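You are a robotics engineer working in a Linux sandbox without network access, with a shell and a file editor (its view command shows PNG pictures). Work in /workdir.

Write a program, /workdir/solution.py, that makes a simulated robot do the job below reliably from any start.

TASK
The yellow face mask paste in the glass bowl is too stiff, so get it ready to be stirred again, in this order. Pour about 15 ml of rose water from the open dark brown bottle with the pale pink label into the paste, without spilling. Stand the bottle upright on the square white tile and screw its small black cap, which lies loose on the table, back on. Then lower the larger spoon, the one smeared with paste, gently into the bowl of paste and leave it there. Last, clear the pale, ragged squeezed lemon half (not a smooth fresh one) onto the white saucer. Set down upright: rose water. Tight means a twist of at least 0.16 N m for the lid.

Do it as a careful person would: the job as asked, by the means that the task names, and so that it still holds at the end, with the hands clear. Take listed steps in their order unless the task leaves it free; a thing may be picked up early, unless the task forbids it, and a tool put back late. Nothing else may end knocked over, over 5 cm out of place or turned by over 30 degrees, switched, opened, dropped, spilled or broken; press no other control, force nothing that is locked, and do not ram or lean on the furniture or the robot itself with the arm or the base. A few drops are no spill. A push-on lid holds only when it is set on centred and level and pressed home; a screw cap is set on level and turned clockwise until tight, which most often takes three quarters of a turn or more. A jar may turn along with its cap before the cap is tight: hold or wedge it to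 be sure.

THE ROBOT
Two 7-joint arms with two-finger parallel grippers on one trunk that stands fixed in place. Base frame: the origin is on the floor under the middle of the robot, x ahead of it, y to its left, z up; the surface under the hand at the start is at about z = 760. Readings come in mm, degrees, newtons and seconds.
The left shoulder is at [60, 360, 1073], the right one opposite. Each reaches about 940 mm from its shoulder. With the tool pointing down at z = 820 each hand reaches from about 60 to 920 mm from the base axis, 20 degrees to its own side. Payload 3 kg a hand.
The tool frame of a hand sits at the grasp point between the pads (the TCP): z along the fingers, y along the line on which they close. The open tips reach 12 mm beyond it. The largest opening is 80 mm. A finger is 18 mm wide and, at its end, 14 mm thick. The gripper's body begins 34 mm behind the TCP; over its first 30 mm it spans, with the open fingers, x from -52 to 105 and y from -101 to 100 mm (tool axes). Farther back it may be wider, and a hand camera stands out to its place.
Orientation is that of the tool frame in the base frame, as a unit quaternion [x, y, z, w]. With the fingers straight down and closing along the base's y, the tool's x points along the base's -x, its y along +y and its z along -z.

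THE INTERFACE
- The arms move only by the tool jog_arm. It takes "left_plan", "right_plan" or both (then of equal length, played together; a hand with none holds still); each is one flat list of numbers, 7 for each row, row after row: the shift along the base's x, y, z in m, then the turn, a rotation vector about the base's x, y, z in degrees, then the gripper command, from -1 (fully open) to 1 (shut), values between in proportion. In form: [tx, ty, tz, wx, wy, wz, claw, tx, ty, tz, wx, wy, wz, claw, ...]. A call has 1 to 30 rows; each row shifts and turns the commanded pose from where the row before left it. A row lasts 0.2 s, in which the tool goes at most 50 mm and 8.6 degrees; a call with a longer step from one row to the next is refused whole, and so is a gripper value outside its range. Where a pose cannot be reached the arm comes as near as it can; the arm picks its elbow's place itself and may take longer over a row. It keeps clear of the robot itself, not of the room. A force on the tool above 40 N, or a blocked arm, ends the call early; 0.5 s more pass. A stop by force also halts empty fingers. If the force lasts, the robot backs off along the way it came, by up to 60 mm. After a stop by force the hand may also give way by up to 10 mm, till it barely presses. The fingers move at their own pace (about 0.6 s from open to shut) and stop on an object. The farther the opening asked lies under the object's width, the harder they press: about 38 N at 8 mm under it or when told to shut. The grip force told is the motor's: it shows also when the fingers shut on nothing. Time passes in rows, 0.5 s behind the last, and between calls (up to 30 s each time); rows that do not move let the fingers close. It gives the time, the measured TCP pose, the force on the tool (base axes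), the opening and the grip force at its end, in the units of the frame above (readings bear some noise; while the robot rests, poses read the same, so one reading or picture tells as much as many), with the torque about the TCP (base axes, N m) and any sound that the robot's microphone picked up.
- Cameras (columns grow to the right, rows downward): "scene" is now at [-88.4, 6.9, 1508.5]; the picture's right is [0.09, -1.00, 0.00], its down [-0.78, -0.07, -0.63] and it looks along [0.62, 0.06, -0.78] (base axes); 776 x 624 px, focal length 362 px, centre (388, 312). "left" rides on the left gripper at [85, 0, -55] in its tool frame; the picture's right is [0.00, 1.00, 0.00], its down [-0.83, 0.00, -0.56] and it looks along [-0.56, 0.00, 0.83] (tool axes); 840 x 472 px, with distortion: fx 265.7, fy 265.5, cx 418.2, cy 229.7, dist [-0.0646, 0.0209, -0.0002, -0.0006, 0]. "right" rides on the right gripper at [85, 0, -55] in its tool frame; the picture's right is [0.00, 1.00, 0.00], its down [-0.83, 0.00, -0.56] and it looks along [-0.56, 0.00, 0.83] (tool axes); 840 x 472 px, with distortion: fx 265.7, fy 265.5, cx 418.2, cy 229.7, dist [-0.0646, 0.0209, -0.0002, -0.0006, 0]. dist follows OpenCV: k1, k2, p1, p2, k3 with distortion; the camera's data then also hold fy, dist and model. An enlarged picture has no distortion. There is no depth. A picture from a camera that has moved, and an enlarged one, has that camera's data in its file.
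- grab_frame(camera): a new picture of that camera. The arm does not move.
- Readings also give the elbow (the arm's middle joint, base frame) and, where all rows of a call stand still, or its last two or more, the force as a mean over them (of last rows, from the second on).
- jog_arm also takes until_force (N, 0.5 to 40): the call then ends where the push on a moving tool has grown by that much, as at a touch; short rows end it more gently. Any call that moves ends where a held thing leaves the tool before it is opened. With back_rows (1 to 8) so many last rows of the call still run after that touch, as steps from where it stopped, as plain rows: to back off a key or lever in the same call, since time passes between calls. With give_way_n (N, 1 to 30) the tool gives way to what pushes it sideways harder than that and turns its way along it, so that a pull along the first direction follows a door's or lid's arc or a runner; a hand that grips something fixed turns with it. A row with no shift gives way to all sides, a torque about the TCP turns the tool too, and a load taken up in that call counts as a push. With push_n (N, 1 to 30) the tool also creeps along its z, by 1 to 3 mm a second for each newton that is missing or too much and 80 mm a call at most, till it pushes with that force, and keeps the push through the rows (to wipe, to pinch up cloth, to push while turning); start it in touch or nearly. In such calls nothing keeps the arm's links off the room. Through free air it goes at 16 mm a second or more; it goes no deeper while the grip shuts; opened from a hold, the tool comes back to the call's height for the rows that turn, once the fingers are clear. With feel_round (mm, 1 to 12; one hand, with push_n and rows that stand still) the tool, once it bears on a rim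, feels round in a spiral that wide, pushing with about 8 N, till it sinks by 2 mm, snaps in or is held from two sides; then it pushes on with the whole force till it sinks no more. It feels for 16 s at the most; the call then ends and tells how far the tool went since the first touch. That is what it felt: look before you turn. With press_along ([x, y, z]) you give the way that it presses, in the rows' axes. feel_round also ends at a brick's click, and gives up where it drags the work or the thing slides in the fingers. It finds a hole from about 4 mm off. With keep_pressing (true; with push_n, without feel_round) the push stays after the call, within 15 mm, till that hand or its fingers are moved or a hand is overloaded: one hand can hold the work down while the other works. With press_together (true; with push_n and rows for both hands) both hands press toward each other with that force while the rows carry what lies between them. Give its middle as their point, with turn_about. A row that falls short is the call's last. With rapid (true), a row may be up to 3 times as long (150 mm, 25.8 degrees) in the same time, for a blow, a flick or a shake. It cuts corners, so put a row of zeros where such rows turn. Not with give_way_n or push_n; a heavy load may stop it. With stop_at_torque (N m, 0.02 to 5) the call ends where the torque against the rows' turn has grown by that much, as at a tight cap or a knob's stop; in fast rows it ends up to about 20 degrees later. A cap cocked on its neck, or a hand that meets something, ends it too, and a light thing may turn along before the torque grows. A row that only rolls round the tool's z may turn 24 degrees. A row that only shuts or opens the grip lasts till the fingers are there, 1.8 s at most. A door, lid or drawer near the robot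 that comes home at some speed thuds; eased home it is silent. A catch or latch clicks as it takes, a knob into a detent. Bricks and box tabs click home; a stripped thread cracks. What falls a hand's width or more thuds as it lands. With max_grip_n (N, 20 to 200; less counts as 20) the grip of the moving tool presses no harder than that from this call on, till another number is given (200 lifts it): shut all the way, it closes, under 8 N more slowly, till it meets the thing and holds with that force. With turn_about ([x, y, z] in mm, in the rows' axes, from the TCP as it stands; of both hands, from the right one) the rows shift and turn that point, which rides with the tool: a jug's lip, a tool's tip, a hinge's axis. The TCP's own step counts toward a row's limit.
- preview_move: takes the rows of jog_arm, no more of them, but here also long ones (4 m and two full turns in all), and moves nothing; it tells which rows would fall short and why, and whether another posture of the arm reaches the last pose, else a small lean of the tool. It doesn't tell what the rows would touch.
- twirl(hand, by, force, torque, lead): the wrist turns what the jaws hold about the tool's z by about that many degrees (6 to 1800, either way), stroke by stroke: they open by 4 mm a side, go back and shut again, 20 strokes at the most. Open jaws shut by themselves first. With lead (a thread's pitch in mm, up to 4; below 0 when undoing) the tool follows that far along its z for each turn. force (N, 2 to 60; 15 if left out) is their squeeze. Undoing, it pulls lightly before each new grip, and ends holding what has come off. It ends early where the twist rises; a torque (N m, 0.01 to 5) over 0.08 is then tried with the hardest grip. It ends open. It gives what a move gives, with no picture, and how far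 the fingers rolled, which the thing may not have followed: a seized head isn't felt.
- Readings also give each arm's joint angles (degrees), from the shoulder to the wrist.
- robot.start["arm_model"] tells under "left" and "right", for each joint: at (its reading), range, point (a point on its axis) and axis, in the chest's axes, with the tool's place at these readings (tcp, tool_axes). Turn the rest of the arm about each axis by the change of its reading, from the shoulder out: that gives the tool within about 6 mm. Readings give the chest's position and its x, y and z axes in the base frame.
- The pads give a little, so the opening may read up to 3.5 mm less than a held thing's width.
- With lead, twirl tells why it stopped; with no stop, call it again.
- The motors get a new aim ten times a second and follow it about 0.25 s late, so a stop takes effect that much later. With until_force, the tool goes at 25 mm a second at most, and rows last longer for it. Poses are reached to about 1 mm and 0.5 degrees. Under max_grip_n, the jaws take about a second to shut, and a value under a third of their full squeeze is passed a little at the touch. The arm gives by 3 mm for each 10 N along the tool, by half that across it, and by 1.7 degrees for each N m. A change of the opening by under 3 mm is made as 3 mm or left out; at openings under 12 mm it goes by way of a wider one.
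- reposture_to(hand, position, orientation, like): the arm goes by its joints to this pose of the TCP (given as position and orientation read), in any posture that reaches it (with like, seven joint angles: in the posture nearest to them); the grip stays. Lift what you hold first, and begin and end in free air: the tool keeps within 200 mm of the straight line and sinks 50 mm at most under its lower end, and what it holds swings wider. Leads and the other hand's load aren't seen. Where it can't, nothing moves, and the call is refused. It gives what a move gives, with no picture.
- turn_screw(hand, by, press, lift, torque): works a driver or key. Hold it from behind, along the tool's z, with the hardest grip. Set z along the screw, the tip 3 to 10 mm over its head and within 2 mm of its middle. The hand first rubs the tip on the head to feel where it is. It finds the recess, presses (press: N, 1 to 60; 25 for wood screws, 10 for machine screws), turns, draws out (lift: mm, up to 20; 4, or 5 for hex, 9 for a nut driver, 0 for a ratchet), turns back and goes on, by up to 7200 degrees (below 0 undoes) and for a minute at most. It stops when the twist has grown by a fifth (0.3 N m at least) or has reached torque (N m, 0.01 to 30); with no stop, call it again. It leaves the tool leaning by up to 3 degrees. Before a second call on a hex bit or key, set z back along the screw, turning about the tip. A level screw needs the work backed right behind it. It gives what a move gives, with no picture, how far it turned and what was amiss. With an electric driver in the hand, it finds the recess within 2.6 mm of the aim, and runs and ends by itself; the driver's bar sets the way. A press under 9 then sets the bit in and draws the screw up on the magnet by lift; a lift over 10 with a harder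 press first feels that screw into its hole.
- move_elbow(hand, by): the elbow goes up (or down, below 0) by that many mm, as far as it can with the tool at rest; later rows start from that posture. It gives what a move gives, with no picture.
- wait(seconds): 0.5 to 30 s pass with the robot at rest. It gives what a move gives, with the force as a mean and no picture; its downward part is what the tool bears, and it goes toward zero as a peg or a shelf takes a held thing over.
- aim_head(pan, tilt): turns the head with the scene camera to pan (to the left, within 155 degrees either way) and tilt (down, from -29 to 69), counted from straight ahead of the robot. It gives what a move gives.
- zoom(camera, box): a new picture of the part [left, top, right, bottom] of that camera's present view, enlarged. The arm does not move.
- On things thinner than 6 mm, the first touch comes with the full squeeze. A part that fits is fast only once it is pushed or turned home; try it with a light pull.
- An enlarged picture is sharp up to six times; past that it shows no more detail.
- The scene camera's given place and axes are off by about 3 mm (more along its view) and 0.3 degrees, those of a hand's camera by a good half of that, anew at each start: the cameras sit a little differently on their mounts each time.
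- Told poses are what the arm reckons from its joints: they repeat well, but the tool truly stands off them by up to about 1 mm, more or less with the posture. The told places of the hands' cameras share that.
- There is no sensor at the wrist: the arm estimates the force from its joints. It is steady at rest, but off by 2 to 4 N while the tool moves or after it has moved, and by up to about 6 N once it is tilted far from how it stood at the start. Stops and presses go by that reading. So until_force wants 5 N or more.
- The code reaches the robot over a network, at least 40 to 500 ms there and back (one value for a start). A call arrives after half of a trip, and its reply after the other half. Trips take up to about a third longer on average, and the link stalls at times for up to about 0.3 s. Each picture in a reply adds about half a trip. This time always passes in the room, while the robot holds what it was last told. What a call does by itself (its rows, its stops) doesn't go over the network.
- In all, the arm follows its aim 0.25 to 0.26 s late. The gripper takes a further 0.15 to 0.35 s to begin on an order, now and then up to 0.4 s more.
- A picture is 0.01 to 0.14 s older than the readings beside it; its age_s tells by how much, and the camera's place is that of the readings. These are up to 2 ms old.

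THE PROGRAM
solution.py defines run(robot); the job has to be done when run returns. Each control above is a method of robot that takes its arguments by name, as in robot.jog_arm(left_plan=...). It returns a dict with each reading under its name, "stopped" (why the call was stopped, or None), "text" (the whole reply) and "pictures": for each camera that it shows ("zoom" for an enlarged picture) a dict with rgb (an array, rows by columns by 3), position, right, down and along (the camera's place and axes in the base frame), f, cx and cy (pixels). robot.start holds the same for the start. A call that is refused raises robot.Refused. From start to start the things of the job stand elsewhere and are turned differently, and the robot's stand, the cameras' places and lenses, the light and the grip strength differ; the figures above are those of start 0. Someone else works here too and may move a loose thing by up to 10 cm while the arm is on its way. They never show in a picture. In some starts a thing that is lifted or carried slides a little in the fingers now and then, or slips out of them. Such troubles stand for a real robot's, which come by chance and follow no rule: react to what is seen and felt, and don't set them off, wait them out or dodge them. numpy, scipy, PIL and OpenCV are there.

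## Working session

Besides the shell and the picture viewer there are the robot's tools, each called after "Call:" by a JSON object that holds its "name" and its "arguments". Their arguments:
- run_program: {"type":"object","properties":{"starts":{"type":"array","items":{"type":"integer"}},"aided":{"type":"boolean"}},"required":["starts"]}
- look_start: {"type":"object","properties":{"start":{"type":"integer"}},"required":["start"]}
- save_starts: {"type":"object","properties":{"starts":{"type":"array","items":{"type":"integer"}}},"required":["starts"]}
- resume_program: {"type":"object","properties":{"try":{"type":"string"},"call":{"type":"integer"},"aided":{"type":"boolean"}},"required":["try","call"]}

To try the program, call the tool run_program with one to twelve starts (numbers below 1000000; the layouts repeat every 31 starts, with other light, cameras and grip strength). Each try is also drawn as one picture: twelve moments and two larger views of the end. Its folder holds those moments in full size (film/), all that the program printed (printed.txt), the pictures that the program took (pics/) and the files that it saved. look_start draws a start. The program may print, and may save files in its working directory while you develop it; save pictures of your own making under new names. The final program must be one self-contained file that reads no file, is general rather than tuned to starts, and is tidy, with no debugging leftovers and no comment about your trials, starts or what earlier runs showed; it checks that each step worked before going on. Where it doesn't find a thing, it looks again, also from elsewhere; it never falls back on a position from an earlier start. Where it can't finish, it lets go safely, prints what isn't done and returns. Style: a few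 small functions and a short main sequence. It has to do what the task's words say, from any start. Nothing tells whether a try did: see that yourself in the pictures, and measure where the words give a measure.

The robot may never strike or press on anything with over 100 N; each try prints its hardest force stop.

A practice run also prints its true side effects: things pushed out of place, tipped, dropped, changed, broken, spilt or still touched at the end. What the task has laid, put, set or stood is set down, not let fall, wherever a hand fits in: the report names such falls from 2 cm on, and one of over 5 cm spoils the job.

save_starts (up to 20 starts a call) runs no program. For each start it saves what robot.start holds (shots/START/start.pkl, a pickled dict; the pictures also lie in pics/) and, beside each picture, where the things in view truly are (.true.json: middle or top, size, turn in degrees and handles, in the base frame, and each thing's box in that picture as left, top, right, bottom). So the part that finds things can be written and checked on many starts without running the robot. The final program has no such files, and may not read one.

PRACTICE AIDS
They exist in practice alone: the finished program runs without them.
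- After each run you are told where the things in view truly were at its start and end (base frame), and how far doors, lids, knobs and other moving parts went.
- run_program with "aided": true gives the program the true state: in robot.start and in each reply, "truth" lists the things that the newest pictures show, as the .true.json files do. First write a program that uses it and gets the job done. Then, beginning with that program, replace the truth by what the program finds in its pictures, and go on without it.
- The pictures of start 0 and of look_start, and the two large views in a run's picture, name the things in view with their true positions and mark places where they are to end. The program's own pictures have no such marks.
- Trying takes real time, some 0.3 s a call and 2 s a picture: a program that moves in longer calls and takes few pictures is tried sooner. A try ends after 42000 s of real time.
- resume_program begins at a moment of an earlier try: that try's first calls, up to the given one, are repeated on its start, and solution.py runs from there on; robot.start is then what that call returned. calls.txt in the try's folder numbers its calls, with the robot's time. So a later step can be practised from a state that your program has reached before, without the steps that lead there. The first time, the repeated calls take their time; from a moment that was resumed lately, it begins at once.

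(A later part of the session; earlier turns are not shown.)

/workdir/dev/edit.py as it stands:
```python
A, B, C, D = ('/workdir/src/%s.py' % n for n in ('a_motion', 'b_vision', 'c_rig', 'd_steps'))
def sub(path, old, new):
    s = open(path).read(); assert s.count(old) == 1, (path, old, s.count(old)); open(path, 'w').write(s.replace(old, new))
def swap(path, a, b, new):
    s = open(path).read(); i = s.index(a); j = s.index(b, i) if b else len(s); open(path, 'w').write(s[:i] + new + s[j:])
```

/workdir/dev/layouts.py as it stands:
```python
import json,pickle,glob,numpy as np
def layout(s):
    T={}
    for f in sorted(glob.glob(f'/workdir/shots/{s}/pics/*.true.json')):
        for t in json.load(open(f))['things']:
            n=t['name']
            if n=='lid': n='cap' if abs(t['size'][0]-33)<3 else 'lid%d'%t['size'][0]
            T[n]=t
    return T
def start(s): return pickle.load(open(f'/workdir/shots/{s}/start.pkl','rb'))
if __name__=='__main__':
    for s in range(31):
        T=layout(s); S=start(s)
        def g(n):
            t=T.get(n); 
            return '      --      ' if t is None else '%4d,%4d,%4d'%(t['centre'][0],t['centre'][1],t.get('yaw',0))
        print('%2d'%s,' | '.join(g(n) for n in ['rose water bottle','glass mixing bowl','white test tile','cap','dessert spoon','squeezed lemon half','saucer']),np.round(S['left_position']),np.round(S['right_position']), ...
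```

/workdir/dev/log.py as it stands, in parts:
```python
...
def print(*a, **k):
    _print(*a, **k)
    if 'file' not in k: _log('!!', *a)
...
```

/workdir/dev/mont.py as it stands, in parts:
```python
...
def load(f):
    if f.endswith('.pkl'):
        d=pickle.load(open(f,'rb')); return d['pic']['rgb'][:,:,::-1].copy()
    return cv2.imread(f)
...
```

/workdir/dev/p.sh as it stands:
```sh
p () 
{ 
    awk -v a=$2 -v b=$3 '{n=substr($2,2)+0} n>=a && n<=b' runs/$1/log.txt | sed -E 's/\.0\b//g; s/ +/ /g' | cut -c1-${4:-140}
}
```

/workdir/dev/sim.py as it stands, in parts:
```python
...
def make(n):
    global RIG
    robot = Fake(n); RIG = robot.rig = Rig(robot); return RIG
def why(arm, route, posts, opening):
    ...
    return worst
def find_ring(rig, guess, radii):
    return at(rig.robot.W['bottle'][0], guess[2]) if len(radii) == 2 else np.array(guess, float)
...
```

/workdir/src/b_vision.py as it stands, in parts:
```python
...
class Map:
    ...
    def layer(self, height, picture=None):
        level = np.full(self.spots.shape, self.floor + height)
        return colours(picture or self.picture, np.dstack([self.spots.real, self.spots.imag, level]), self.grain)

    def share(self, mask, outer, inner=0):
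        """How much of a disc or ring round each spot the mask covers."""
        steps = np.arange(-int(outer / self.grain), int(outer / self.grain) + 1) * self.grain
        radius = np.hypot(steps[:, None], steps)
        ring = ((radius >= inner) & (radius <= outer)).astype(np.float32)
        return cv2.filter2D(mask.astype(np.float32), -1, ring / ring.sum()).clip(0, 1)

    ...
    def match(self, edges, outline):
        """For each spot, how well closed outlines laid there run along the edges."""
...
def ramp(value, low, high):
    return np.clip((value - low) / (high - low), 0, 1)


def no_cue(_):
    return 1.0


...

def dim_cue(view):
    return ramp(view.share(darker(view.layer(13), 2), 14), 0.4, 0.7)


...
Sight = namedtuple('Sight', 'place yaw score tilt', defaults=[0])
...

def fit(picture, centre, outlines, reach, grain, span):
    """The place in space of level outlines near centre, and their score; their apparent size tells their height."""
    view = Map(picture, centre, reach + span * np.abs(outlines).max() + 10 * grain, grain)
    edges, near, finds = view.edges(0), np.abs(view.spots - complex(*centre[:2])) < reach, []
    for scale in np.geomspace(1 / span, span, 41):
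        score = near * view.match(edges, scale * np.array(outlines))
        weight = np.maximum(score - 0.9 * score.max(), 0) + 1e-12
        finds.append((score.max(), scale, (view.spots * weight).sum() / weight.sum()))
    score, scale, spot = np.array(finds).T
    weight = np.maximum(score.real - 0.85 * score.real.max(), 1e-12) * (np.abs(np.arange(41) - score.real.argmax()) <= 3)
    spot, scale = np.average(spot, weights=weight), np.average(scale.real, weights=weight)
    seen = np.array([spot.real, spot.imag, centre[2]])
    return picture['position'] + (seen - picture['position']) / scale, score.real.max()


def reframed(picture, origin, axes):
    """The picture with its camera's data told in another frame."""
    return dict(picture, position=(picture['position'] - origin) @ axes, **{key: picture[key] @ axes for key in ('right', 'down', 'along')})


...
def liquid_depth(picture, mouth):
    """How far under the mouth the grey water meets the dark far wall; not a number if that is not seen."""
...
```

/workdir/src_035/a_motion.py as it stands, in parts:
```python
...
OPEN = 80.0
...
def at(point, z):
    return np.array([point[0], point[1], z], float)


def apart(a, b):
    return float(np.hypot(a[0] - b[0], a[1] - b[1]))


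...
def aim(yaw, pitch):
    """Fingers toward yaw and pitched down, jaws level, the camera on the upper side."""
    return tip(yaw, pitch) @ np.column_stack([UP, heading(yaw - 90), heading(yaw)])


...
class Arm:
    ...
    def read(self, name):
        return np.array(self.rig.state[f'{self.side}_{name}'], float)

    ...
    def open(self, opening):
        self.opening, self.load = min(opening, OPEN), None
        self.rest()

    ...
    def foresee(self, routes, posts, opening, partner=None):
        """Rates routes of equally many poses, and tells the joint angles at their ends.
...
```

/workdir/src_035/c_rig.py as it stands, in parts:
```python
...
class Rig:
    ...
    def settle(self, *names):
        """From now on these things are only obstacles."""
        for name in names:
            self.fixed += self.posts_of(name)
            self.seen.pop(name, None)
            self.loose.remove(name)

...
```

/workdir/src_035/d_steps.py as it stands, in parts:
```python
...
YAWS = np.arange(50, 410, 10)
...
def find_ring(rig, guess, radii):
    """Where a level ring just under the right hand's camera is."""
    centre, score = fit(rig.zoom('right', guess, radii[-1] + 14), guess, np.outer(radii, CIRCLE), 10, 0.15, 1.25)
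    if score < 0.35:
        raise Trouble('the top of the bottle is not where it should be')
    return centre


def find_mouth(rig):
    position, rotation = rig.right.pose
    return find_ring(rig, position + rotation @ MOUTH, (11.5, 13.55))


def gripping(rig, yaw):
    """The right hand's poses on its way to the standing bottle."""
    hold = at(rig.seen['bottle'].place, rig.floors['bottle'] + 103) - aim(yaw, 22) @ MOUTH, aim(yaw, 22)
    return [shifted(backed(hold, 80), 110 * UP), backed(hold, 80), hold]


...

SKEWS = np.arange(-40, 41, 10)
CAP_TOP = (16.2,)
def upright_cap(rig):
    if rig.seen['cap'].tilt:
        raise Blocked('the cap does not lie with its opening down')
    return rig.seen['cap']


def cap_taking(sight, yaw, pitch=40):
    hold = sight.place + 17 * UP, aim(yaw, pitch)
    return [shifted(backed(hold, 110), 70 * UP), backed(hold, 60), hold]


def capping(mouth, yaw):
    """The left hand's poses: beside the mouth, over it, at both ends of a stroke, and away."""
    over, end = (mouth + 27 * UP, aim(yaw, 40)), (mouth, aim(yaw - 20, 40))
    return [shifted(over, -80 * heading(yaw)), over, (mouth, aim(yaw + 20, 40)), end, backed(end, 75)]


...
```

```bash
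cd /workdir && python3 - <<'E'
exec(open('dev/edit.py').read())
sub(B,"def no_cue(_):","def no_cue(*_):")
sub(B,"def dim_cue(view):",'''def rim_cue(view, scale):
    """Brown glass on the ring of the bottle's mouth, and less of it just outside."""
    red, green, _ = np.moveaxis(cv2.GaussianBlur(view.layer(0), (0, 0), 2), -1, 0)
    glass = ramp((red - green) / (red + green + 10), 0.02, 0.08)
    return ramp(view.share(glass, 13.3 * scale, 11.7 * scale) - view.share(glass, 17 * scale, 14.5 * scale), -0.3, 0.5)


def dim_cue(view):''')
sub(B,"def fit(picture, centre, outlines, reach, grain, span):","def fit(picture, centre, outlines, reach, grain, span, cue=no_cue):")
sub(B,"score = near * view.match(edges, scale * np.array(outlines))","score = near * cue(view, scale) * view.match(edges, scale * np.array(outlines))")
sub(D,"def find_ring(rig, guess, radii):","def find_ring(rig, guess, radii, cue=no_cue):")
sub(D,"10, 0.15, 1.25)","10, 0.15, 1.25, cue)")
sub(D,"(11.5, 13.55))","(11.5, 13.55), rim_cue)")
E
. dev/p.sh; p 035_start140 160 172 130; p 035_start140 0 15 130 | grep "reach 25"; cat dev/sim.py; cat dev/s5.py
```

```text
 254.4 #164 see bottle scene reach 560 [ 684.5 -184.1] 0.46 err [-33.5 3.9] 
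 254.4 #165 see bottle scene reach 25 [ 685. -185.9] 0.55 err [-33. 2.1] 
 254.4 #165 see bottle scene reach 560 [ 714. -192.4] 0.48 err [-4. -4.4] 
 254.4 #166 see bottle scene reach 25 [ 709.7 -190.5] 0.58 err [-8.3 -2.5] 
 254.4 #166 see bottle scene reach 560 [ 691.9 -213.5] 0.03 err [-26.1 -25.5] LOW
 254.4 #166 see bottle scene reach 560 [274.6 -5.6] 0.02 err [-443.4 182.4] LOW
 254.4 #166 see cap scene reach 560 [472.6 7.2] 0.66 err [-17.4 -2.8] 
 254.4 #167 see cap scene reach 25 [483.6 6.8] 0.81 err [-6.4 -3.2] tilt 0 true 0 yaw -180
 254.4 #167 see bowl scene reach 560 [820.3 -4.2] 0.63 err [-6.7 -5.2] 
 254.4 #168 see bowl scene reach 25 [819.6 -4.5] 0.70 err [-7.4 -5.5] 
 254.4 #168 see empty bowl scene reach 560 [671.4 469.9] 0.36 err [-3.6 -5.1] LOW
 254.4 #169 see empty bowl scene reach 25 [670.2 469. ] 0.66 err [-4.8 -6. ] 
 254.4 #169 see saucer scene reach 560 [816.9 225. ] 0.98 err [-8.1 -6. ] 
 254.4 #170 see saucer scene reach 25 [816.2 224.2] 0.99 err [-8.8 -6.8] 
 254.4 #170 see spoon scene reach 560 [ 600.5 -144. ] 0.71 err [-5.3 -2.7] dyaw 2 
 254.4 #171 see spoon scene reach 25 [ 600.2 -144.3] 0.75 err [-5.6 -2.9] dyaw 2 
 254.4 #171 see lemon scene reach 560 [664.1 123.2] 1.00 err [-3.9 -1.8] 
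 254.4 #172 see lemon scene reach 25 [664.1 123.6] 1.00 err [-3.9 -1.4] 
 254.4 #172 !! Trying to screw the cap on: there is no free way for the hand
 11.5 #8 see bottle scene reach 25 [ 467.4 -233.8] 0.84 err [-6.6 -3.8] 
 11.5 #9 see cap scene reach 25 [483.6 6.7] 0.80 err [-6.4 -3.3] tilt 0 true 0 yaw -180
 11.5 #10 see bowl scene reach 25 [819.4 -4.4] 0.84 err [-7.6 -5.4] 
 11.5 #11 see empty bowl scene reach 25 [736.9 199.2] 0.35 err [ 61.9 -275.8] LOW
 11.5 #12 see empty bowl scene reach 25 [670.1 469. ] 0.65 err [-4.9 -6. ] 
 11.5 #13 see tile scene reach 25 [ 707.3 -191.5] 0.96 err [-8.7 -4.5] 
 11.5 #14 see saucer scene reach 25 [816.3 224.2] 0.99 err [-8.7 -6.8] 
 11.5 #15 see spoon scene reach 25 [ 600.4 -144.6] 0.77 err [-5.5 -3.3] dyaw 2 
"""Offline kinematic stand-in: runs the steps with true places, to check the planning on all layouts."""
import sys, time; sys.path.insert(0, '/workdir/dev')
from layouts import layout, start
for f in ('a_motion', 'b_vision', 'c_rig', 'd_steps'):
    exec(compile(open(f'/workdir/src/{f}.py').read(), f'/workdir/src/{f}.py', 'exec'))
np.set_printoptions(precision=1, suppress=True, linewidth=200)
mounting_error = lambda p: np.zeros(3)
def world(n, rng=None):
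    T = layout(n); c = np.array(T['squeezed lemon half']['centre'][:2]) - (178, 115)
    W = {k: [at(T[v]['centre'], TABLE), T[v].get('yaw', 0)] for k, v in dict(bottle='rose water bottle', bowl='glass mixing bowl', tile='white test tile', spoon='dessert spoon', lemon='squeezed lemon half', saucer='saucer').items()}
    W['cap'] = [at(c, TABLE), 0]; W['spoon'][0] += 61 * heading(W['spoon'][1]); W['empty bowl'] = [at(c + (185, 465), TABLE), 0]
    clutter = [(c[0] + x, c[1] + y, r, 760 + h) for x, y, r, h in [(45, -445, 15, 14), (-85, -465, 56, 96), (35, -595, 32, 86), (-80, -585, 45, 105), (170, -560, 74, 85), (345, -365, 40, 45), (210, -570, 42, 57), (25, 475, 41, 55), (175, 590, 44, 95)]]
    return W, clutter
class Refused(Exception): pass
class Fake:
    Refused = Refused
    def __init__(s, n):
        s.start = start(n); s.rig = None; s.t = 0; s.W, s.clutter = world(n); s.held = {}; s.depth = 50; s.log = []
    def jog_arm(s, **kw):
        out = {'stopped': None, 'text': ''}
        for side in ('left', 'right'):
            if side + '_plan' not in kw: continue
            a = getattr(s.rig, side); rows = np.reshape(kw[side + '_plan'], (-1, 7)); assert len(rows) <= 30
            p, R = a.pose; q = a.joints[None]; p0, R0 = a.forward(q)[:2]; dp = p - p0[0]; dR = R0[0].T @ R
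            for r in rows:
                assert np.linalg.norm(r[:3]) <= 0.05 and np.linalg.norm(r[3:6]) <= 8.6
                p = p + 1000 * r[:3]; R = spin(r[3:6], 1) @ R
                q, miss = a.solve(q, (p - dp)[None], (R @ dR.T)[None]); s.t += 0.2
            if miss[0] > 1:
                p1, R1 = a.forward(q)[:2]; p, R = p1[0] + dp, R1[0] @ dR
            w = (1 - rows[-1, 6]) * 40
            if w < 1:
                if side not in s.held:
                    d = {k: apart(v[0] - (96 * heading(v[1]) if k == 'spoon' else 0), p) for k, v in s.W.items() if k in ('bottle', 'cap', 'spoon', 'lemon') and not (k == 'bottle' and side == 'left' and p[2] > 850) and not (k == 'cap' and side == 'right' and 0)}
                    k = min(d, key=d.get); s.held[side] = k, (s.W[k][0] - p) @ R, heading(s.W[k][1]) @ R
                k, rel, h = s.held[side]; s.W[k] = [p + R @ rel, bearing(R @ h)]; w = dict(bottle=42, cap=32, spoon=9, lemon=41)[k]
            else: s.held.pop(side, None)
            out.update({side + '_position': p, side + '_orientation': Rotation.from_matrix(R).as_quat(), side + '_joint angles': np.degrees(q[0]), side + '_width': w})
        s.t += 0.8; out['t'] = s.t
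        return out
    def preview_move(s, **kw): return {'text': ''}
    def wait(s, **kw): return {}
    def aim_head(s, **kw): return {}
    def reposture_to(s, hand, position, orientation, like):
        a = getattr(s.rig, hand); q = np.radians(like)[None]; R = Rotation.from_quat(orientation).as_matrix()
        for _ in range(10): q, miss = a.solve(q, np.array(position)[None], R[None])
        s.log.append('REPOSTURE ' + hand)
        return {hand + '_joint angles': np.degrees(q[0]), hand + '_position': position, hand + '_orientation': orientation, 'stopped': None, 'text': ''}
def _inspect(self, name, camera, place):
    p, yaw = self.robot.W[name]
    return Sight(at(p, self.floors[name]), yaw, 0.9) if apart(p, place) < 25 else Sight(place, 0, 0)
Rig.inspect = _inspect
Rig.scan = lambda self, name, camera, centre, reach, picture=None: _inspect(self, name, camera, self.robot.W[name][0])
Rig.zoom = Rig.frame = Rig.photo = lambda self, *a, **k: {'rgb': 0}
search = lambda *a: Sight(0, 0, 1)
reframed = lambda *a: None
obstacles = lambda pictures, known: list(RIG.robot.clutter)
_choose = Rig.choose
def _ch(self, options, posts, opening, *a, **k):
    t = time.process_time(); who = sys._getframe(1).f_code.co_qualname.replace('.<locals>', '')
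    try: o = _choose(self, options, posts, opening, *a, **k)
    except Trouble:
        self.robot.log.append(f'{who}:NONE'); raise
    r = o.arm.foresee([o.route], posts, opening)[0][0]
    self.robot.log.append('%s:%s%.2f' % (who, o.arm.side[0], r)); self.robot.cpu = max(getattr(self.robot, 'cpu', 0), time.process_time() - t); self.robot.last = o
    return o
Rig.choose = _ch
def make(n):
    global RIG
    robot = Fake(n); RIG = robot.rig = Rig(robot); return RIG
def why(arm, route, posts, opening):
    q = arm.joints[None]; p, r = arm.forward(q)[:2]
    others, their = arm.other.body(arm.other.joints[None], arm.other.width); worst = (9,)
    for i, pose in enumerate(arm.way(route[0]) + route[1:]):
        shift = pose[0] - p; turn = Rotation.from_matrix(pose[1] @ r.mT).as_rotvec()
        count = int(max(np.linalg.norm(shift) / 50, np.linalg.norm(turn) / 0.25)) + 1
        for _ in range(count):
            p, r = p + shift / count, Rotation.from_rotvec(turn / count).as_matrix() @ r
            q, miss = arm.solve(q, p, r); c, rad = arm.body(q, opening)
            free = np.minimum(q - arm.limits[:, 0], arm.limits[:, 1] - q)[0]
            pad = rad + 20 * (rad > 40); gaps = np.linalg.norm(c[:, :, None] - others, axis=3) - pad - pad[:, None]
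            terms = {'j%d' % (free.argmin() + 1): np.degrees(free.min()) / 20, 'stretch': np.degrees(q[0, 3] - 0.7) / 20, 'miss': 1.5 - miss[0] / 2, 'room': room(c, rad, posts)[0] / 20, 'other': gaps.min() / 10}
            k = min(terms, key=terms.get)
            if terms[k] < worst[0]: worst = (round(float(terms[k]), 2), k, i - 4, np.degrees(q[0]).round(), p[0].round())
        if worst[0] < -0.3: break
    return worst
def find_ring(rig, guess, radii):
    return at(rig.robot.W['bottle'][0], guess[2]) if len(radii) == 2 else np.array(guess, float)
def press_cap(rig, mouth, top):
    rig.left.move(shifted(rig.left.pose, -12 * UP)); return True
def liquid_depth(picture, mouth): return RIG.robot.depth
_tb = tilt_bottle
def tilt_bottle(rig, mouth, angle):
    _tb(rig, mouth, angle); o = rig.robot.last; rig.robot.log.append('yaw%.0f/c%.1f' % (bearing(o.route[0][1][:, 2]), o.cost)); rig.robot.depth = (angle - 53.5) * 2.3
def stroke_(rig, start, angle, f=stroke):
    f(rig, start, angle); rig.robot.W['cap'][0] = rig.robot.W['bottle'][0] + 90 * UP; return 0.3
stroke = stroke_
Rig.confirm = lambda *a: None
exec(open('/workdir/dev/sim.py').read())
seed = int(sys.argv[2]) if len(sys.argv) > 2 else 0
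for n in map(int, sys.argv[1].split(',')) if len(sys.argv) > 1 and sys.argv[1] != 'all' else range(31):
    rig = make(n); rig.robot.depth = 62; W = rig.robot.W; moved = ''
    if seed:
        rng = np.random.default_rng(seed * 100 + n)
        for name in rng.choice(['bottle', 'bowl', 'tile', 'spoon', 'lemon', 'saucer', 'cap'], 3, replace=False):
            for _ in range(50):
                p = W[name][0] + rng.uniform(40, 100) * heading(rng.uniform(0, 360))
                mine = [p - b * heading(W[name][1]) for b in (range(0, 150, 20) if name == 'spoon' else [0])]
                rest = [(q - b * heading(y), THINGS[k].radius) for k, (q, y) in W.items() if k != name for b in (range(0, 150, 20) if k == 'spoon' else [0])] + [(c, c[2]) for c in rig.robot.clutter]
                if all(apart(m, q) > r + THINGS[name].radius + 35 for m in mine for q, r in rest) and 300 < p[0] < 900 and np.hypot(*p[:2]) < max(920, np.hypot(*W[name][0][:2])): W[name][0] = p; moved += ' %s%s' % (name, p[:2].round()); break
    for s in STEPS:
        if not attempt(rig, s): rig.robot.log.append('!!FAILED')
    short = [l.replace('lay_spoon.', 'S').replace('clear_lemon.', 'L').replace('plan_', '').replace('reach_bottle.plan', 'gb').replace('tilt_bottle.plan', 'tilt').replace('stand_bottle.plan', 'stand').replace('take_cap.plan', 'cap').replace('<lambda>', 'lay') for l in rig.robot.log if not l.endswith('1.00') and not l.endswith('0.99')]
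    print(n, *short, moved, flush=True)
```

```bash
cd /workdir && cat > dev/r6.py <<'E'
# mouth fit with the present code on all saved views
import pickle,sys,glob,time
for f in ('a_motion','b_vision'): exec(open(f'/workdir/src/{f}.py').read())
out=[]
for f in sorted(glob.glob('runs/02[5-9]*/*_ring.pkl')+glob.glob('runs/03*/*_ring.pkl')):
    d=pickle.load(open(f,'rb'))
    if len(d.get('outlines',()))!=2: continue
    p=d['pic']; t=d['truth']['rose water bottle']; true=at(t['centre'],t['foot_top_z'][1]); c=d['centre']
    if abs(true[2]-870)>1.5 and np.linalg.norm(true-c)<3 and len(f.encode())*0+int(f.split('/')[-1][:3])%4: continue
    t0=time.process_time(); m,s=fit(p,c,d['outlines'],10,0.15,1.25,rim_cue)
    out.append((f[5:-9],np.linalg.norm(true-c),np.linalg.norm(m-true),s,np.linalg.norm(m-d['found']),t['tilt'],np.linalg.norm(m-c)))
print(len(out),time.process_time()-t0,np.percentile([o[3] for o in out],(1,5,50)),np.percentile([o[4] for o in out],(50,90)))
for o in out:
    if o[2]>2.5 or o[3]<0.42: print('%s off %.1f err %.1f score %.2f change %.1f tilt %d seen off %.1f'%o)
E
python3 dev/r6.py
```

```text
201 1.5237856089999582 [0.33792421 0.44088328 0.66490746] [2.70918978e-11 2.07077882e-01]
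026_start85/062 off 9.2 err 5.1 score 0.51 change 0.2 tilt 5 seen off 4.8
026_start85/076 off 8.9 err 4.8 score 0.43 change 0.1 tilt 5 seen off 5.2
026_start85/090 off 9.6 err 5.1 score 0.44 change 0.3 tilt 5 seen off 5.1
026_start85/104 off 9.2 err 5.1 score 0.38 change 3.3 tilt 5 seen off 4.5
026_start85/118 off 9.0 err 4.8 score 0.36 change 0.4 tilt 5 seen off 5.0
026_start85/132 off 11.0 err 2.7 score 0.41 change 0.1 tilt 2 seen off 8.4
026_start90/037 off 553.3 err 537.7 score 0.00 change 0.0 tilt 0 seen off 19.6
029_start85/040 off 19.9 err 9.7 score 0.38 change 0.6 tilt 0 seen off 12.4
035_start144/162 off 10.6 err 3.0 score 0.54 change 19.2 tilt 3 seen off 8.7
035_start146/155 off 19.8 err 15.6 score 0.41 change 3.3 tilt 0 seen off 10.8
035_start146/159 off 15.6 err 17.7 score 0.26 change 3.9 tilt 0 seen off 16.5
035_start149/109 off 14.7 err 3.1 score 0.43 change 0.8 tilt 0 seen off 11.8
035_start153/137 off 14.3 err 3.6 score 0.34 change 1.8 tilt 1 seen off 11.3
```

```bash
cd /workdir && ls runs/035_start140/pics | head -40 | tr '\n' ' '; cat dev/off.py | head -30; . dev/p.sh; grep -v "scene" runs/035_start140/log.txt | awk '{n=substr($2,2)+0} n>=172' | cut -c1-150 | head -50
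```

```text
000_left.json 000_left.png 000_right.json 000_right.png 000_scene.json 000_scene.png 007_scene.json 007_scene.png 008_zoom.json 008_zoom.png 009_zoom.json 009_zoom.png 010_zoom.json 010_zoom.png 011_zoom.json 011_zoom.png 013_zoom.json 013_zoom.png 014_zoom.json 014_zoom.png 015_zoom.json 015_zoom.png 016_zoom.json 016_zoom.png 017_zoom.json 017_zoom.png 019_zoom.json 019_zoom.png 020_left.json 020_left.png 021_right.json 021_right.png 027_right.json 027_right.png 028_zoom.json 028_zoom.png 030_right.json 030_right.png 031_zoom.json 031_zoom.png import sys,time; sys.path.insert(0,'/workdir/dev')
from layouts import *
exec(open('/workdir/src/a_motion.py').read())
np.set_printoptions(precision=1,suppress=True,linewidth=170)
class FakeRobot: pass
class FakeRig:
    def __init__(s,n):
        s.robot=FakeRobot(); s.robot.start=start(n); s.state=dict(s.robot.start)
        s.left=Arm(s,'left'); s.right=Arm(s,'right')
        for a in (s.left,s.right): s.do(a,[a.home])
    def do(s,a,route):
        r,q=a.foresee([route],[],80); s.state[a.side+'_joint angles']=np.degrees(q[0])
        s.state[a.side+'_position']=route[-1][0]; s.state[a.side+'_orientation']=Rotation.from_matrix(route[-1][1]).as_quat()
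def world(n):
    T=layout(n); c=np.array(T['squeezed lemon half']['centre'][:2])-(178,115)
    W={k:np.array(T[v]['centre']) for k,v in dict(bottle='rose water bottle',bowl='glass mixing bowl',tile='white test tile',spoon='dessert spoon',lemon='squeezed lemon half',saucer='saucer').items()}
    W['cap']=at(c,770); W['syaw']=T['dessert spoon']['yaw']
    clutter=[(c[0]+x,c[1]+y,r,760+h) for x,y,r,h in [(45,-445,15,14),(-85,-465,46,86),(35,-595,22,76),(-80,-585,35,100),(170,-560,64,75),(345,-365,30,40),(210,-570,42,57),(25,475,31,50),(185,465,57,48),(175,590,34,90)]]
    P=dict(bottle=[(*W['bottle'][:2],22,863)],bowl=[(*W['bowl'][:2],57,808)],tile=[(*W['tile'][:2],60,767)],cap=[(*c,17,780)],lemon=[(*W['lemon'][:2],30,792)],saucer=[(*W['saucer'][:2],75,780)],
       spoon=[(*(W['spoon']+k*heading(W['syaw']))[:2],15,774) for k in (-75,-45,-15,15,45,70)],clutter=clutter)
    return W,P
def posts(P,*skip): return [p for k,v in P.items() if k not in skip for p in v]
 254.4 #172 !! Trying to screw the cap on: there is no free way for the hand
 290.1 #192 choose 180 right rating 1.00 cost 0.04 yaw -50 pitch 42 0.9s
 320.7 #196 see cap right reach 25 [490.8  10.5] 0.62 err [0.8 0.5] tilt 0 true 0 yaw -180
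 324.5 #199 see cap right reach 25 [490.7  10.6] 0.57 err [0.7 0.6] tilt 0 true 0 yaw -180
 330.2 #201    in hand right cap [-5.7  0.5  4.9] tilt 0 pitch 41.7 w 32.0
 330.2 #201 shut right 32.0 24.0
 332.3 #203 choose 240 right rating 1.00 cost -0.72 yaw 10 pitch 42 1.3s
 348.4 #208 release right [445.6  89.3 826.6]
 348.4 #208 ==== STEP screw the cap on
 359.5 #221 !! Trying to screw the cap on: there is no free way for the hand
 386.0 #240 choose 180 right rating 1.00 cost 0.04 yaw 130 pitch 42 0.9s
 406.1 #243 see cap right reach 25 [500.9 100.6] 0.45 err [-0.1  0.6] tilt 0 true 0 yaw -180
 409.7 #246 see cap right reach 25 [499.9 101.6] 0.62 err [-1.1  1.6] tilt 0 true 0 yaw -180
 415.7 #248 shut right 32.0 22.7
 417.7 #250    in hand right cap [-6.4  0.5  2.9] tilt 0 pitch 41.7 w 32.0
 417.7 #250 choose 240 right rating 0.61 cost -0.72 yaw 10 pitch 42 1.4s
 439.3 #255 release right [446.7  89.7 827. ]
 439.3 #255 ==== STEP screw the cap on
 456.2 #270 !! Trying to screw the cap on: there is no free way for the hand
 491.7 #289 choose 180 right rating 1.00 cost 0.04 yaw 150 pitch 42 1.0s
 511.1 #292 see cap right reach 25 [499.9  99.6] 0.42 err [0.9 0.6] tilt 0 true 0 yaw -180
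 514.8 #295 see cap right reach 25 [498.6  99.5] 0.51 err [-0.4  0.5] tilt 0 true 0 yaw -180
 521.0 #297 shut right 32.0 23.1
 523.1 #299 choose 240 right rating 1.00 cost -0.77 yaw 0 pitch 42 1.3s
 543.8 #304 release right [444.7 100.1 826.7]
 543.8 #304 ==== STEP screw the cap on
 554.2 #320 !! Trying to screw the cap on: there is no free way for the hand
 582.8 #342 choose 180 right rating 1.00 cost 0.04 yaw 90 pitch 42 0.9s
 606.7 #346 see cap right reach 25 [500.1 101.6] 0.62 err [ 0.1 -0.4] tilt 0 true 0 yaw -180
 610.2 #349 see cap right reach 25 [499.4 102.4] 0.62 err [-0.6  0.4] tilt 0 true 0 yaw -180
 616.3 #351 shut right 31.7 24.3
 618.4 #353 choose 240 right rating 0.52 cost -0.77 yaw 0 pitch 42 1.3s
 641.6 #359 release right [443.4  98.7 825.8]
 641.6 #359 ==== STEP screw the cap on
 655.0 #374 !! Trying to screw the cap on: there is no free way for the hand
 690.4 #393 choose 180 right rating 1.00 cost 0.04 yaw 130 pitch 42 0.9s
 710.3 #396 see cap right reach 25 [498.5 100. ] 0.48 err [0.5 0. ] tilt 0 true 0 yaw -180
 713.9 #399 see cap right reach 25 [497.8 101.3] 0.58 err [-0.2  1.3] tilt 0 true 0 yaw -180
 719.8 #401 shut right 31.7 23.0
 722.0 #402    in hand right cap [-4.6 -0.5  3.4] tilt 0 pitch 42.3 w 31.7
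 722.0 #403 choose 240 right rating 0.90 cost -0.72 yaw 10 pitch 42 1.4s
 743.5 #408 release right [445.5  90.1 826.9]
 743.5 #408 ==== STEP screw the cap on
 756.4 #422 !! Trying to screw the cap on: there is no free way for the hand
 782.8 #441 choose 180 right rating 1.00 cost 0.04 yaw 130 pitch 42 1.0s
 802.8 #444 see cap right reach 25 [499.4  99.8] 0.43 err [ 0.4 -0.2] tilt 0 true 0 yaw -180
 806.4 #447 see cap right reach 25 [498.  100.8] 0.58 err [-1.   0.8] tilt 0 true 0 yaw -180
 812.3 #449 shut right 32.0 24.0
 814.4 #450    in hand right cap [-6.6  0.1  3.4] tilt 0 pitch 41.5 w 32.0
 814.4 #451 choose 240 right rating 0.88 cost -0.72 yaw 10 pitch 41 1.3s
```

```bash
cd /workdir && cat > dev/s13.py <<'E'
import pickle,json,glob
from PIL import Image
exec(open('/workdir/dev/sim.py').read().replace("obstacles = lambda","_obst=obstacles\nobstacles = lambda"))
def pic(f):
    d=json.load(open(f+'.json')); d={k:(np.array(v) if isinstance(v,list) else v) for k,v in d.items()}; d['rgb']=np.array(Image.open(f+'.png').convert('RGB')); return d
R='runs/035_start140/'
rig=make(16)
for f in sorted(glob.glob(R+'0[01]*_scene.pkl')):
    d=pickle.load(open(f,'rb')); s=Sight(*d['sight'])
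    if s.score>0.4: rig.seen[d['name']]=s
P=[pic(R+'pics/'+n) for n in ('007_scene','020_left','021_right')]
print(P[0].keys())
rig.fixed=_obst(P,rig.posts()); print(len(rig.fixed),[tuple(np.round(p).astype(int).tolist()) for p in rig.fixed if apart(p,(717,-188))<300])
print([c for c in rig.robot.clutter if apart(c,(717,-188))<350])
rig.settle('tile'); rig.floors['bottle']=767; rig.seen['bottle']=Sight(np.array([717.4,-187.9,767]),0,1)
rig.state.update(pickle.load(open(R+'172_lemon_scene.pkl','rb'))['state'])
mouth, posts = at(rig.seen['bottle'].place, rig.floors['bottle'] + 103), rig.posts('bottle')
ratings, postures = rig.right.foresee([gripping(rig, yaw) for yaw in YAWS], posts, OPEN)
to_neck = np.array([rig.left.foresee([capping(mouth, yaw + 180 + skew) for yaw in YAWS], posts, 44, postures)[0] for skew in SKEWS])
to_cap = np.max([rig.left.foresee([cap_taking(upright_cap(rig), yaw)] * len(YAWS), rig.posts('cap'), 60, postures)[0] for yaw in YAWS[::2]],0)
for i,y in enumerate(YAWS):
    if ratings[i]>-3: print(y,'%.2f'%ratings[i],why(rig.right,gripping(rig,y),posts,OPEN)[1:3],to_neck[:,i].clip(-9),'%.2f'%to_cap[i],why(rig.left,capping(mouth,y+180+SKEWS[to_neck[:,i].argmax()]),posts,44)[:3])
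E
python3 dev/s13.py
```

```text
dict_keys(['position', 'right', 'down', 'along', 'f', 'cx', 'cy', 'age_s', 'rgb'])
409 [(660, -480, 10, 855), (680, -480, 10, 825), (700, -480, 10, 805), (780, -380, 10, 815), (780, -360, 10, 825), (780, -340, 10, 825), (800, -460, 10, 815), (800, -440, 10, 835), (800, -420, 10, 835), (800, -380, 10, 815), (800, -360, 10, 825), (800, -340, 10, 825), (800, -320, 10, 805), (820, -460, 10, 815), (820, -440, 10, 835), (820, -420, 10, 835), (820, -380, 10, 815), (820, -360, 10, 815), (820, -340, 10, 815), (820, -320, 10, 805), (840, -460, 10, 815), (840, -440, 10, 825), (840, -420, 10, 825), (840, -380, 10, 805), (840, -360, 10, 805), (840, -340, 10, 805), (840, -320, 10, 805), (860, -440, 10, 805), (860, -420, 10, 805), (860, -380, 10, 795), (860, -360, 10, 795), (860, -340, 10, 795), (880, -420, 10, 795)]
[(np.float64(535.0), np.float64(-435.0), 15, 774), (np.float64(835.0), np.float64(-355.0), 40, 805)]
70 0.04 ('j7', -1) [-9.  -9.  -9.  -9.  -9.  -9.  -5.9 -9.  -9. ] 0.86 (-4.79, 'miss', -1)
80 0.55 ('j7', -1) [-9.  -9.  -9.  -9.  -9.  -5.9 -9.  -9.  -9. ] 0.86 (-4.79, 'miss', -1)
90 0.95 ('room', 3) [-9.  -9.  -9.  -9.  -5.9 -9.  -9.  -9.  -9. ] 0.86 (-4.79, 'miss', -1)
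100 0.47 ('room', 2) [-9.  -9.  -9.  -5.9 -9.  -9.  -9.  -9.   0. ] 0.86 (0.0, 'j7', 4)
110 -0.27 ('room', 2) [-9.  -9.  -5.9 -9.  -9.  -9.  -9.   0.   0.6] 0.86 (0.93, 'j6', 1)
270 -0.96 ('miss', 2) [-9. -9. -9. -9. -9. -9. -9. -9. -9.] 0.86 (-152.45, 'miss', 0)
280 1.00 ('room', 3) [-9. -9. -9. -9. -9. -9. -9. -9. -9.] 0.86 (-152.45, 'miss', 0)
290 0.98 ('room', 3) [-9. -9. -9. -9. -9. -9. -9. -9. -9.] 0.86 (-152.45, 'miss', 0)
300 0.96 ('room', 3) [-9. -9. -9. -9. -9. -9. -9. -9. -9.] 0.86 (-174.29, 'miss', 0)
310 0.95 ('room', 3) [-9. -9. -9. -9. -9. -9. -9. -9. -9.] 0.76 (-190.75, 'miss', 0)
320 0.94 ('room', 3) [-9. -9. -9. -9. -9. -9. -9. -9. -9.] 0.36 (-188.92, 'miss', 0)
330 0.93 ('room', 3) [-9. -9. -9. -9. -9. -9. -9. -9. -9.] 0.86 (-189.26, 'miss', -2)
340 0.93 ('room', 3) [-9. -9. -9. -9. -9. -9. -9. -9. -9.] 0.86 (-189.26, 'miss', -2)
350 0.93 ('room', 3) [-9. -9. -9. -9. -9. -9. -9. -9. -9.] 0.86 (-95.38, 'miss', 0)
360 -1.08 ('miss', 0) [-9. -9. -9. -9. -9. -9. -9. -9. -9.] 0.86 (-95.38, 'miss', 0)
```

```bash
cd /workdir && sed -i 's/SKEWS = np.arange(-40, 41, 10)/SKEWS = np.arange(-60, 61, 10)/' src/d_steps.py && python3 dev/s13.py | sed -n 3,8p; cat dev/all.sh; grep -A22 "def measure_bottle" src_026/d_steps.py; cat dev/t1.py
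```

```text
[(np.float64(535.0), np.float64(-435.0), 15, 774), (np.float64(835.0), np.float64(-355.0), 40, 805)]
70 0.04 ('j7', -1) [-9.  -9.  -9.  -9.  -9.  -9.  -9.  -9.  -5.9 -9.  -9.  -9.  -9. ] 0.86 (-4.79, 'miss', -1)
80 0.55 ('j7', -1) [-9.  -9.  -9.  -9.  -9.  -9.  -9.  -5.9 -9.  -9.  -9.  -9.  -0.4] 0.86 (0.0, 'j7', 4)
90 0.95 ('room', 3) [-9.  -9.  -9.  -9.  -9.  -9.  -5.9 -9.  -9.  -9.  -9.   0.  -0.4] 0.86 (0.0, 'j7', 4)
100 0.47 ('room', 2) [-9.  -9.  -9.  -9.  -9.  -5.9 -9.  -9.  -9.  -9.   0.   0.3 -0.4] 0.86 (0.93, 'j6', 1)
110 -0.27 ('room', 2) [-9.  -9.  -9.  -9.  -5.9 -9.  -9.  -9.  -9.   0.   0.6  0.3 -0.4] 0.86 (0.93, 'j6', 1)
#!/bin/bash
cd /workdir; export OMP_NUM_THREADS=1 OPENBLAS_NUM_THREADS=1
python dev/s5.py 0,1,2,3,4,5,6,7,8,9,10,11,12,13,14,15 $1 > /tmp/a.txt 2>&1 &
python dev/s5.py 16,17,18,19,20,21,22,23,24,25,26,27,28,29,30 $1 > /tmp/b.txt 2>&1; wait; cat /tmp/a.txt /tmp/b.txt
def measure_bottle(rig):
    """Of the bottle held upright: its mouth in the tool's frame, and how deep the settled water stands under the mouth."""
    rig.call('wait', seconds=5)
    mouth, (position, rotation) = find_mouth(rig), rig.right.pose
    depth = np.mean([liquid_depth(rig.zoom('right', mouth, 14), mouth) for _ in range(3)])
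    if np.isnan(depth):
        raise Trouble('the level of the rose water is not to be seen')
    return (mouth - position) @ rotation, depth


def draining(depth):
    """The tilt at which the bottle runs down to that depth."""
    return 53.5 + depth / 2.3


def tilt_bottle(rig, mouth, angle):
    """Tilts the bottle over the bowl until the flow has ended, and brings it upright again."""
    def plan(_):
        return rig.choose(pourings(rig, mouth, angle, rig.right.winding(rig.right.pose)), rig.posts(), 42)

    arm, (leaning, low, brim, tilted, *back) = approach(rig, 'bowl', plan, 1)
    arm.move(leaning, low, brim, speed=12, swing=3)
    arm.move(tilted, swing=0.8)
import glob,re,sys,numpy as np
R=[]
for d in sorted(sum((glob.glob('runs/%s*'%a) for a in sys.argv[1:]),[])):
    L=open(d+'/log.txt').read().split('\n'); o=[]
    for i,l in enumerate(L):
        if 'TILT' in l:
            t,roll,F=map(float,re.search(r'TILT (\S+) roll (\S+) F (\S+)',l).groups())
            a=[float(x.split('ANGLE')[1].split()[0]) for x in L[i:] if 'ANGLE' in x][:1]; dep=[float(x.split()[-1]) for x in L[i:] if 'DEPTH' in x][:1]
            if a and dep: o.append('A%.1f dT%+.2f r%+.0f res%+.1f'%(a[0],t-a[0],roll,dep[0]-2.3*(a[0]-53.5))); R.append((a[0],t,dep[0],roll,len(o)>1))
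    print(d[5:],'F',F,' | '.join(o))
R=np.array(R)
for name,X in (('cmd',[R[:,0]]),('meas',[R[:,1]]),('meas+roll',[R[:,1],abs(R[:,3])]),('meas+later',[R[:,1],R[:,4]])):
    X=np.array([np.ones(len(R))]+X).T; c=np.linalg.lstsq(X,R[:,2],rcond=None)[0]; print(name,c.round(3),'sd %.2f'%np.std(R[:,2]-X@c))
```

```bash
cd /workdir && sed -i 's/SKEWS = np.arange(-60, 61, 10)/SKEWS = np.arange(-50, 51, 10)/' src/d_steps.py; ls runs/026_start70 | grep -v pkl; grep -il " ml" runs/026_start70/*.* | grep -v pkl; python3 - <<'E'
import pickle,glob
fs=sorted(glob.glob('runs/026_start70/*depth.pkl')); print(fs)
d=pickle.load(open(fs[-1],'rb')); print(d.keys(), d['truth']['rose water bottle'], d['truth']['glass mixing bowl'])
E
```

```text
calls.txt
film
film.png
log.txt
pics
printed.txt
solution.py
['runs/026_start70/037_depth.pkl', 'runs/026_start70/038_depth.pkl', 'runs/026_start70/039_depth.pkl', 'runs/026_start70/051_depth.pkl', 'runs/026_start70/052_depth.pkl', 'runs/026_start70/053_depth.pkl', 'runs/026_start70/065_depth.pkl', 'runs/026_start70/066_depth.pkl', 'runs/026_start70/067_depth.pkl']
dict_keys(['pic', 'truth', 'state', 'mouth']) {'name': 'rose water bottle', 'centre': [811.0, -5.0, 901.0], 'size': [43.0, 43.0, 103.0], 'yaw': -142.0, 'tilt': 0, 'foot_top_z': [850.0, 953.0]} {'name': 'glass mixing bowl', 'centre': [830.0, -14.0, 784.0], 'size': [114.0, 112.0, 48.0], 'yaw': -128.0, 'tilt': 0, 'foot_top_z': [760.0, 808.0]}
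```

```bash
cd /workdir && cat > dev/d7.py <<'E'
import pickle,sys,glob,re
for f in ('a_motion','b_vision'): exec(open(f'/workdir/src/{f}.py').read())
np.set_printoptions(precision=1,suppress=True)
for run in sorted(sum((glob.glob('runs/%s*'%a) for a in sys.argv[1:]),[])):
    A=[(int(m[0]),float(m[1])) for m in re.findall(r'#(\d+) tilt_bottle ANGLE (\S+)',open(run+'/log.txt').read())] if glob.glob(run+'/log.txt') else []
    R0=None; last=-9
    for f in sorted(glob.glob(run+'/*depth.pkl')):
        n=int(f.split('/')[-1][:3])
        if n-last<3: continue
        last=n; d=pickle.load(open(f,'rb')); s=d['state']
        if s['right_width']>50: R0=None; print(run[5:],n,'standing %.1f'%liquid_depth(d['pic'],d['mouth'])); continue
        p=np.array(s['right_position']); R=Rotation.from_quat(s['right_orientation']).as_matrix(); axes=R@aim(0,22).T
        m=(d['mouth']-p)@axes; pic=reframed(d['pic'],p,axes)
        if R0 is None: R0=R; m0=m
        a=[x for k,x in A if k<n]
        print(run[5:],n,'old %.1f tool %.1f fixed %.1f'%(liquid_depth(d['pic'],d['mouth']),liquid_depth(pic,m),liquid_depth(pic,m0)),'model %.1f'%(2.6*a[-1]-147.7) if a else '          ',m-m0,'pitch %.2f'%np.degrees(np.arcsin(axes[0,2]*R[0,2]/.927+axes[1,2]*R[1,2]/.927)),'tilt',d['truth']['rose water bottle']['tilt'],s['right_gripper_force'])
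E
python3 dev/d7.py 025 026 027 028 029 030
```

```text
025_start31 35 old 61.9 tool 61.7 fixed 61.7            [0. 0. 0.] pitch 0.08 tilt 0 34.0
025_start31 49 old 71.1 tool 70.9 fixed 70.9 model 69.7 [-0.2  0.3  0. ] pitch 0.15 tilt 0 33.5
025_start31 63 old 75.4 tool 73.3 fixed 72.3 model 74.3 [0.2 0.2 0.2] pitch 0.44 tilt 0 33.2
026_start66 35 old 51.0 tool 51.1 fixed 51.1            [0. 0. 0.] pitch -0.04 tilt 0 34.9
026_start66 49 old 59.0 tool 59.2 fixed 57.1 model 58.7 [ 0.7 -0.   0.2] pitch -0.07 tilt 0 34.1
026_start66 63 old 64.1 tool 63.1 fixed 60.6 model 63.7 [ 0.9 -0.1  0. ] pitch 0.31 tilt 0 34.2
026_start70 37 old 60.3 tool 61.1 fixed 61.1            [0. 0. 0.] pitch -0.24 tilt 0 20.1
026_start70 51 old 69.7 tool 70.0 fixed 71.6 model 68.6 [-0.4 -0.2 -0.3] pitch -0.05 tilt 0 19.9
026_start70 65 old 74.9 tool 74.0 fixed 75.4 model 72.5 [-0.4 -0.1 -0.1] pitch 0.23 tilt 0 20.3
026_start72 34 old 52.2 tool 52.3 fixed 52.3            [0. 0. 0.] pitch -0.06 tilt 0 21.2
026_start72 48 old 62.7 tool 62.3 fixed 58.1 model 63.4 [ 1.6  0.5 -0.1] pitch 0.11 tilt 0 18.8
026_start72 62 old 64.5 tool 63.4 fixed 59.8 model 66.5 [ 1.4  0.6 -0.2] pitch 0.30 tilt 0 18.6
026_start75 35 old 48.8 tool 48.5 fixed 48.5            [0. 0. 0.] pitch 0.11 tilt 0 29.9
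026_start75 49 old 56.5 tool 55.8 fixed 55.9 model 56.4 [-0.  -0.2 -0. ] pitch 0.21 tilt 0 30.0
026_start75 63 old 63.3 tool 61.4 fixed 61.3 model 61.9 [-0.  -0.1  0.1] pitch 0.55 tilt 0 29.6
026_start85 35 old 59.7 tool 60.4 fixed 60.4            [0. 0. 0.] pitch -0.20 tilt 1 32.4
026_start85 49 old 64.6 tool 64.8 fixed 60.3 model 64.2 [ 2.   0.3 -0.9] pitch -0.07 tilt 2 31.2
026_start85 63 old 56.1 tool 55.9 fixed 54.6 model 69.1 [ 2.1  0.2 -3.8] pitch 0.07 tilt 5 30.9
026_start85 77 old 58.9 tool 58.4 fixed 57.6 model 77.2 [ 2.1  0.5 -4.2] pitch 0.12 tilt 5 31.4
026_start85 91 old 62.4 tool 61.8 fixed 60.2 model 85.0 [ 2.   0.4 -3.6] pitch 0.23 tilt 5 31.0
026_start85 105 old 69.2 tool 68.9 fixed 64.9 model 91.0 [ 3.8  0.3 -6.1] pitch 0.07 tilt 5 30.7
026_start85 119 old 67.6 tool 66.5 fixed 65.8 model 94.9 [ 1.6  0.2 -3.6] pitch 0.32 tilt 5 31.0
026_start85 133 old 84.7 tool 83.8 fixed 73.5 model 99.0 [ 5.2  0.2 -5. ] pitch 0.18 tilt 2 30.5
026_start85 175 old 94.2 tool 94.1 fixed nan model 99.0 [-2.7  0.4 -0.3] pitch 0.01 tilt 0 33.4
026_start86 35 old 47.9 tool 48.2 fixed 48.2            [0. 0. 0.] pitch -0.13 tilt 0 27.1
026_start86 49 old 59.8 tool 59.1 fixed 56.0 model 54.1 [ 1.4 -0.2 -0.5] pitch 0.26 tilt 1 25.8
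026_start88 34 old 52.9 tool 52.2 fixed 52.2            [0. 0. 0.] pitch 0.26 tilt 0 23.8
026_start88 48 old 59.9 tool 59.7 fixed 59.7 model 56.9 [-0.1  0.1  0.2] pitch 0.06 tilt 0 24.1
026_start88 62 old 65.1 tool 65.1 fixed 65.5 model 63.2 [-0.2  0.1  0.1] pitch -0.01 tilt 0 24.3
026_start90 68 old 54.9 tool 54.4 fixed 54.4            [0. 0. 0.] pitch 0.18 tilt 0 37.6
026_start90 82 old 65.8 tool 64.7 fixed 65.8 model 64.7 [-0.3 -0.3 -0. ] pitch 0.30 tilt 0 36.4
026_start90 96 old 69.4 tool 69.2 fixed 65.1 model 67.6 [ 1.5  0.2 -0.2] pitch 0.03 tilt 0 34.0
029_start85 33 standing 59.0
030_start85 32 standing 58.8
030_start85 65 standing 66.9
030_start85 98 standing 71.3
```

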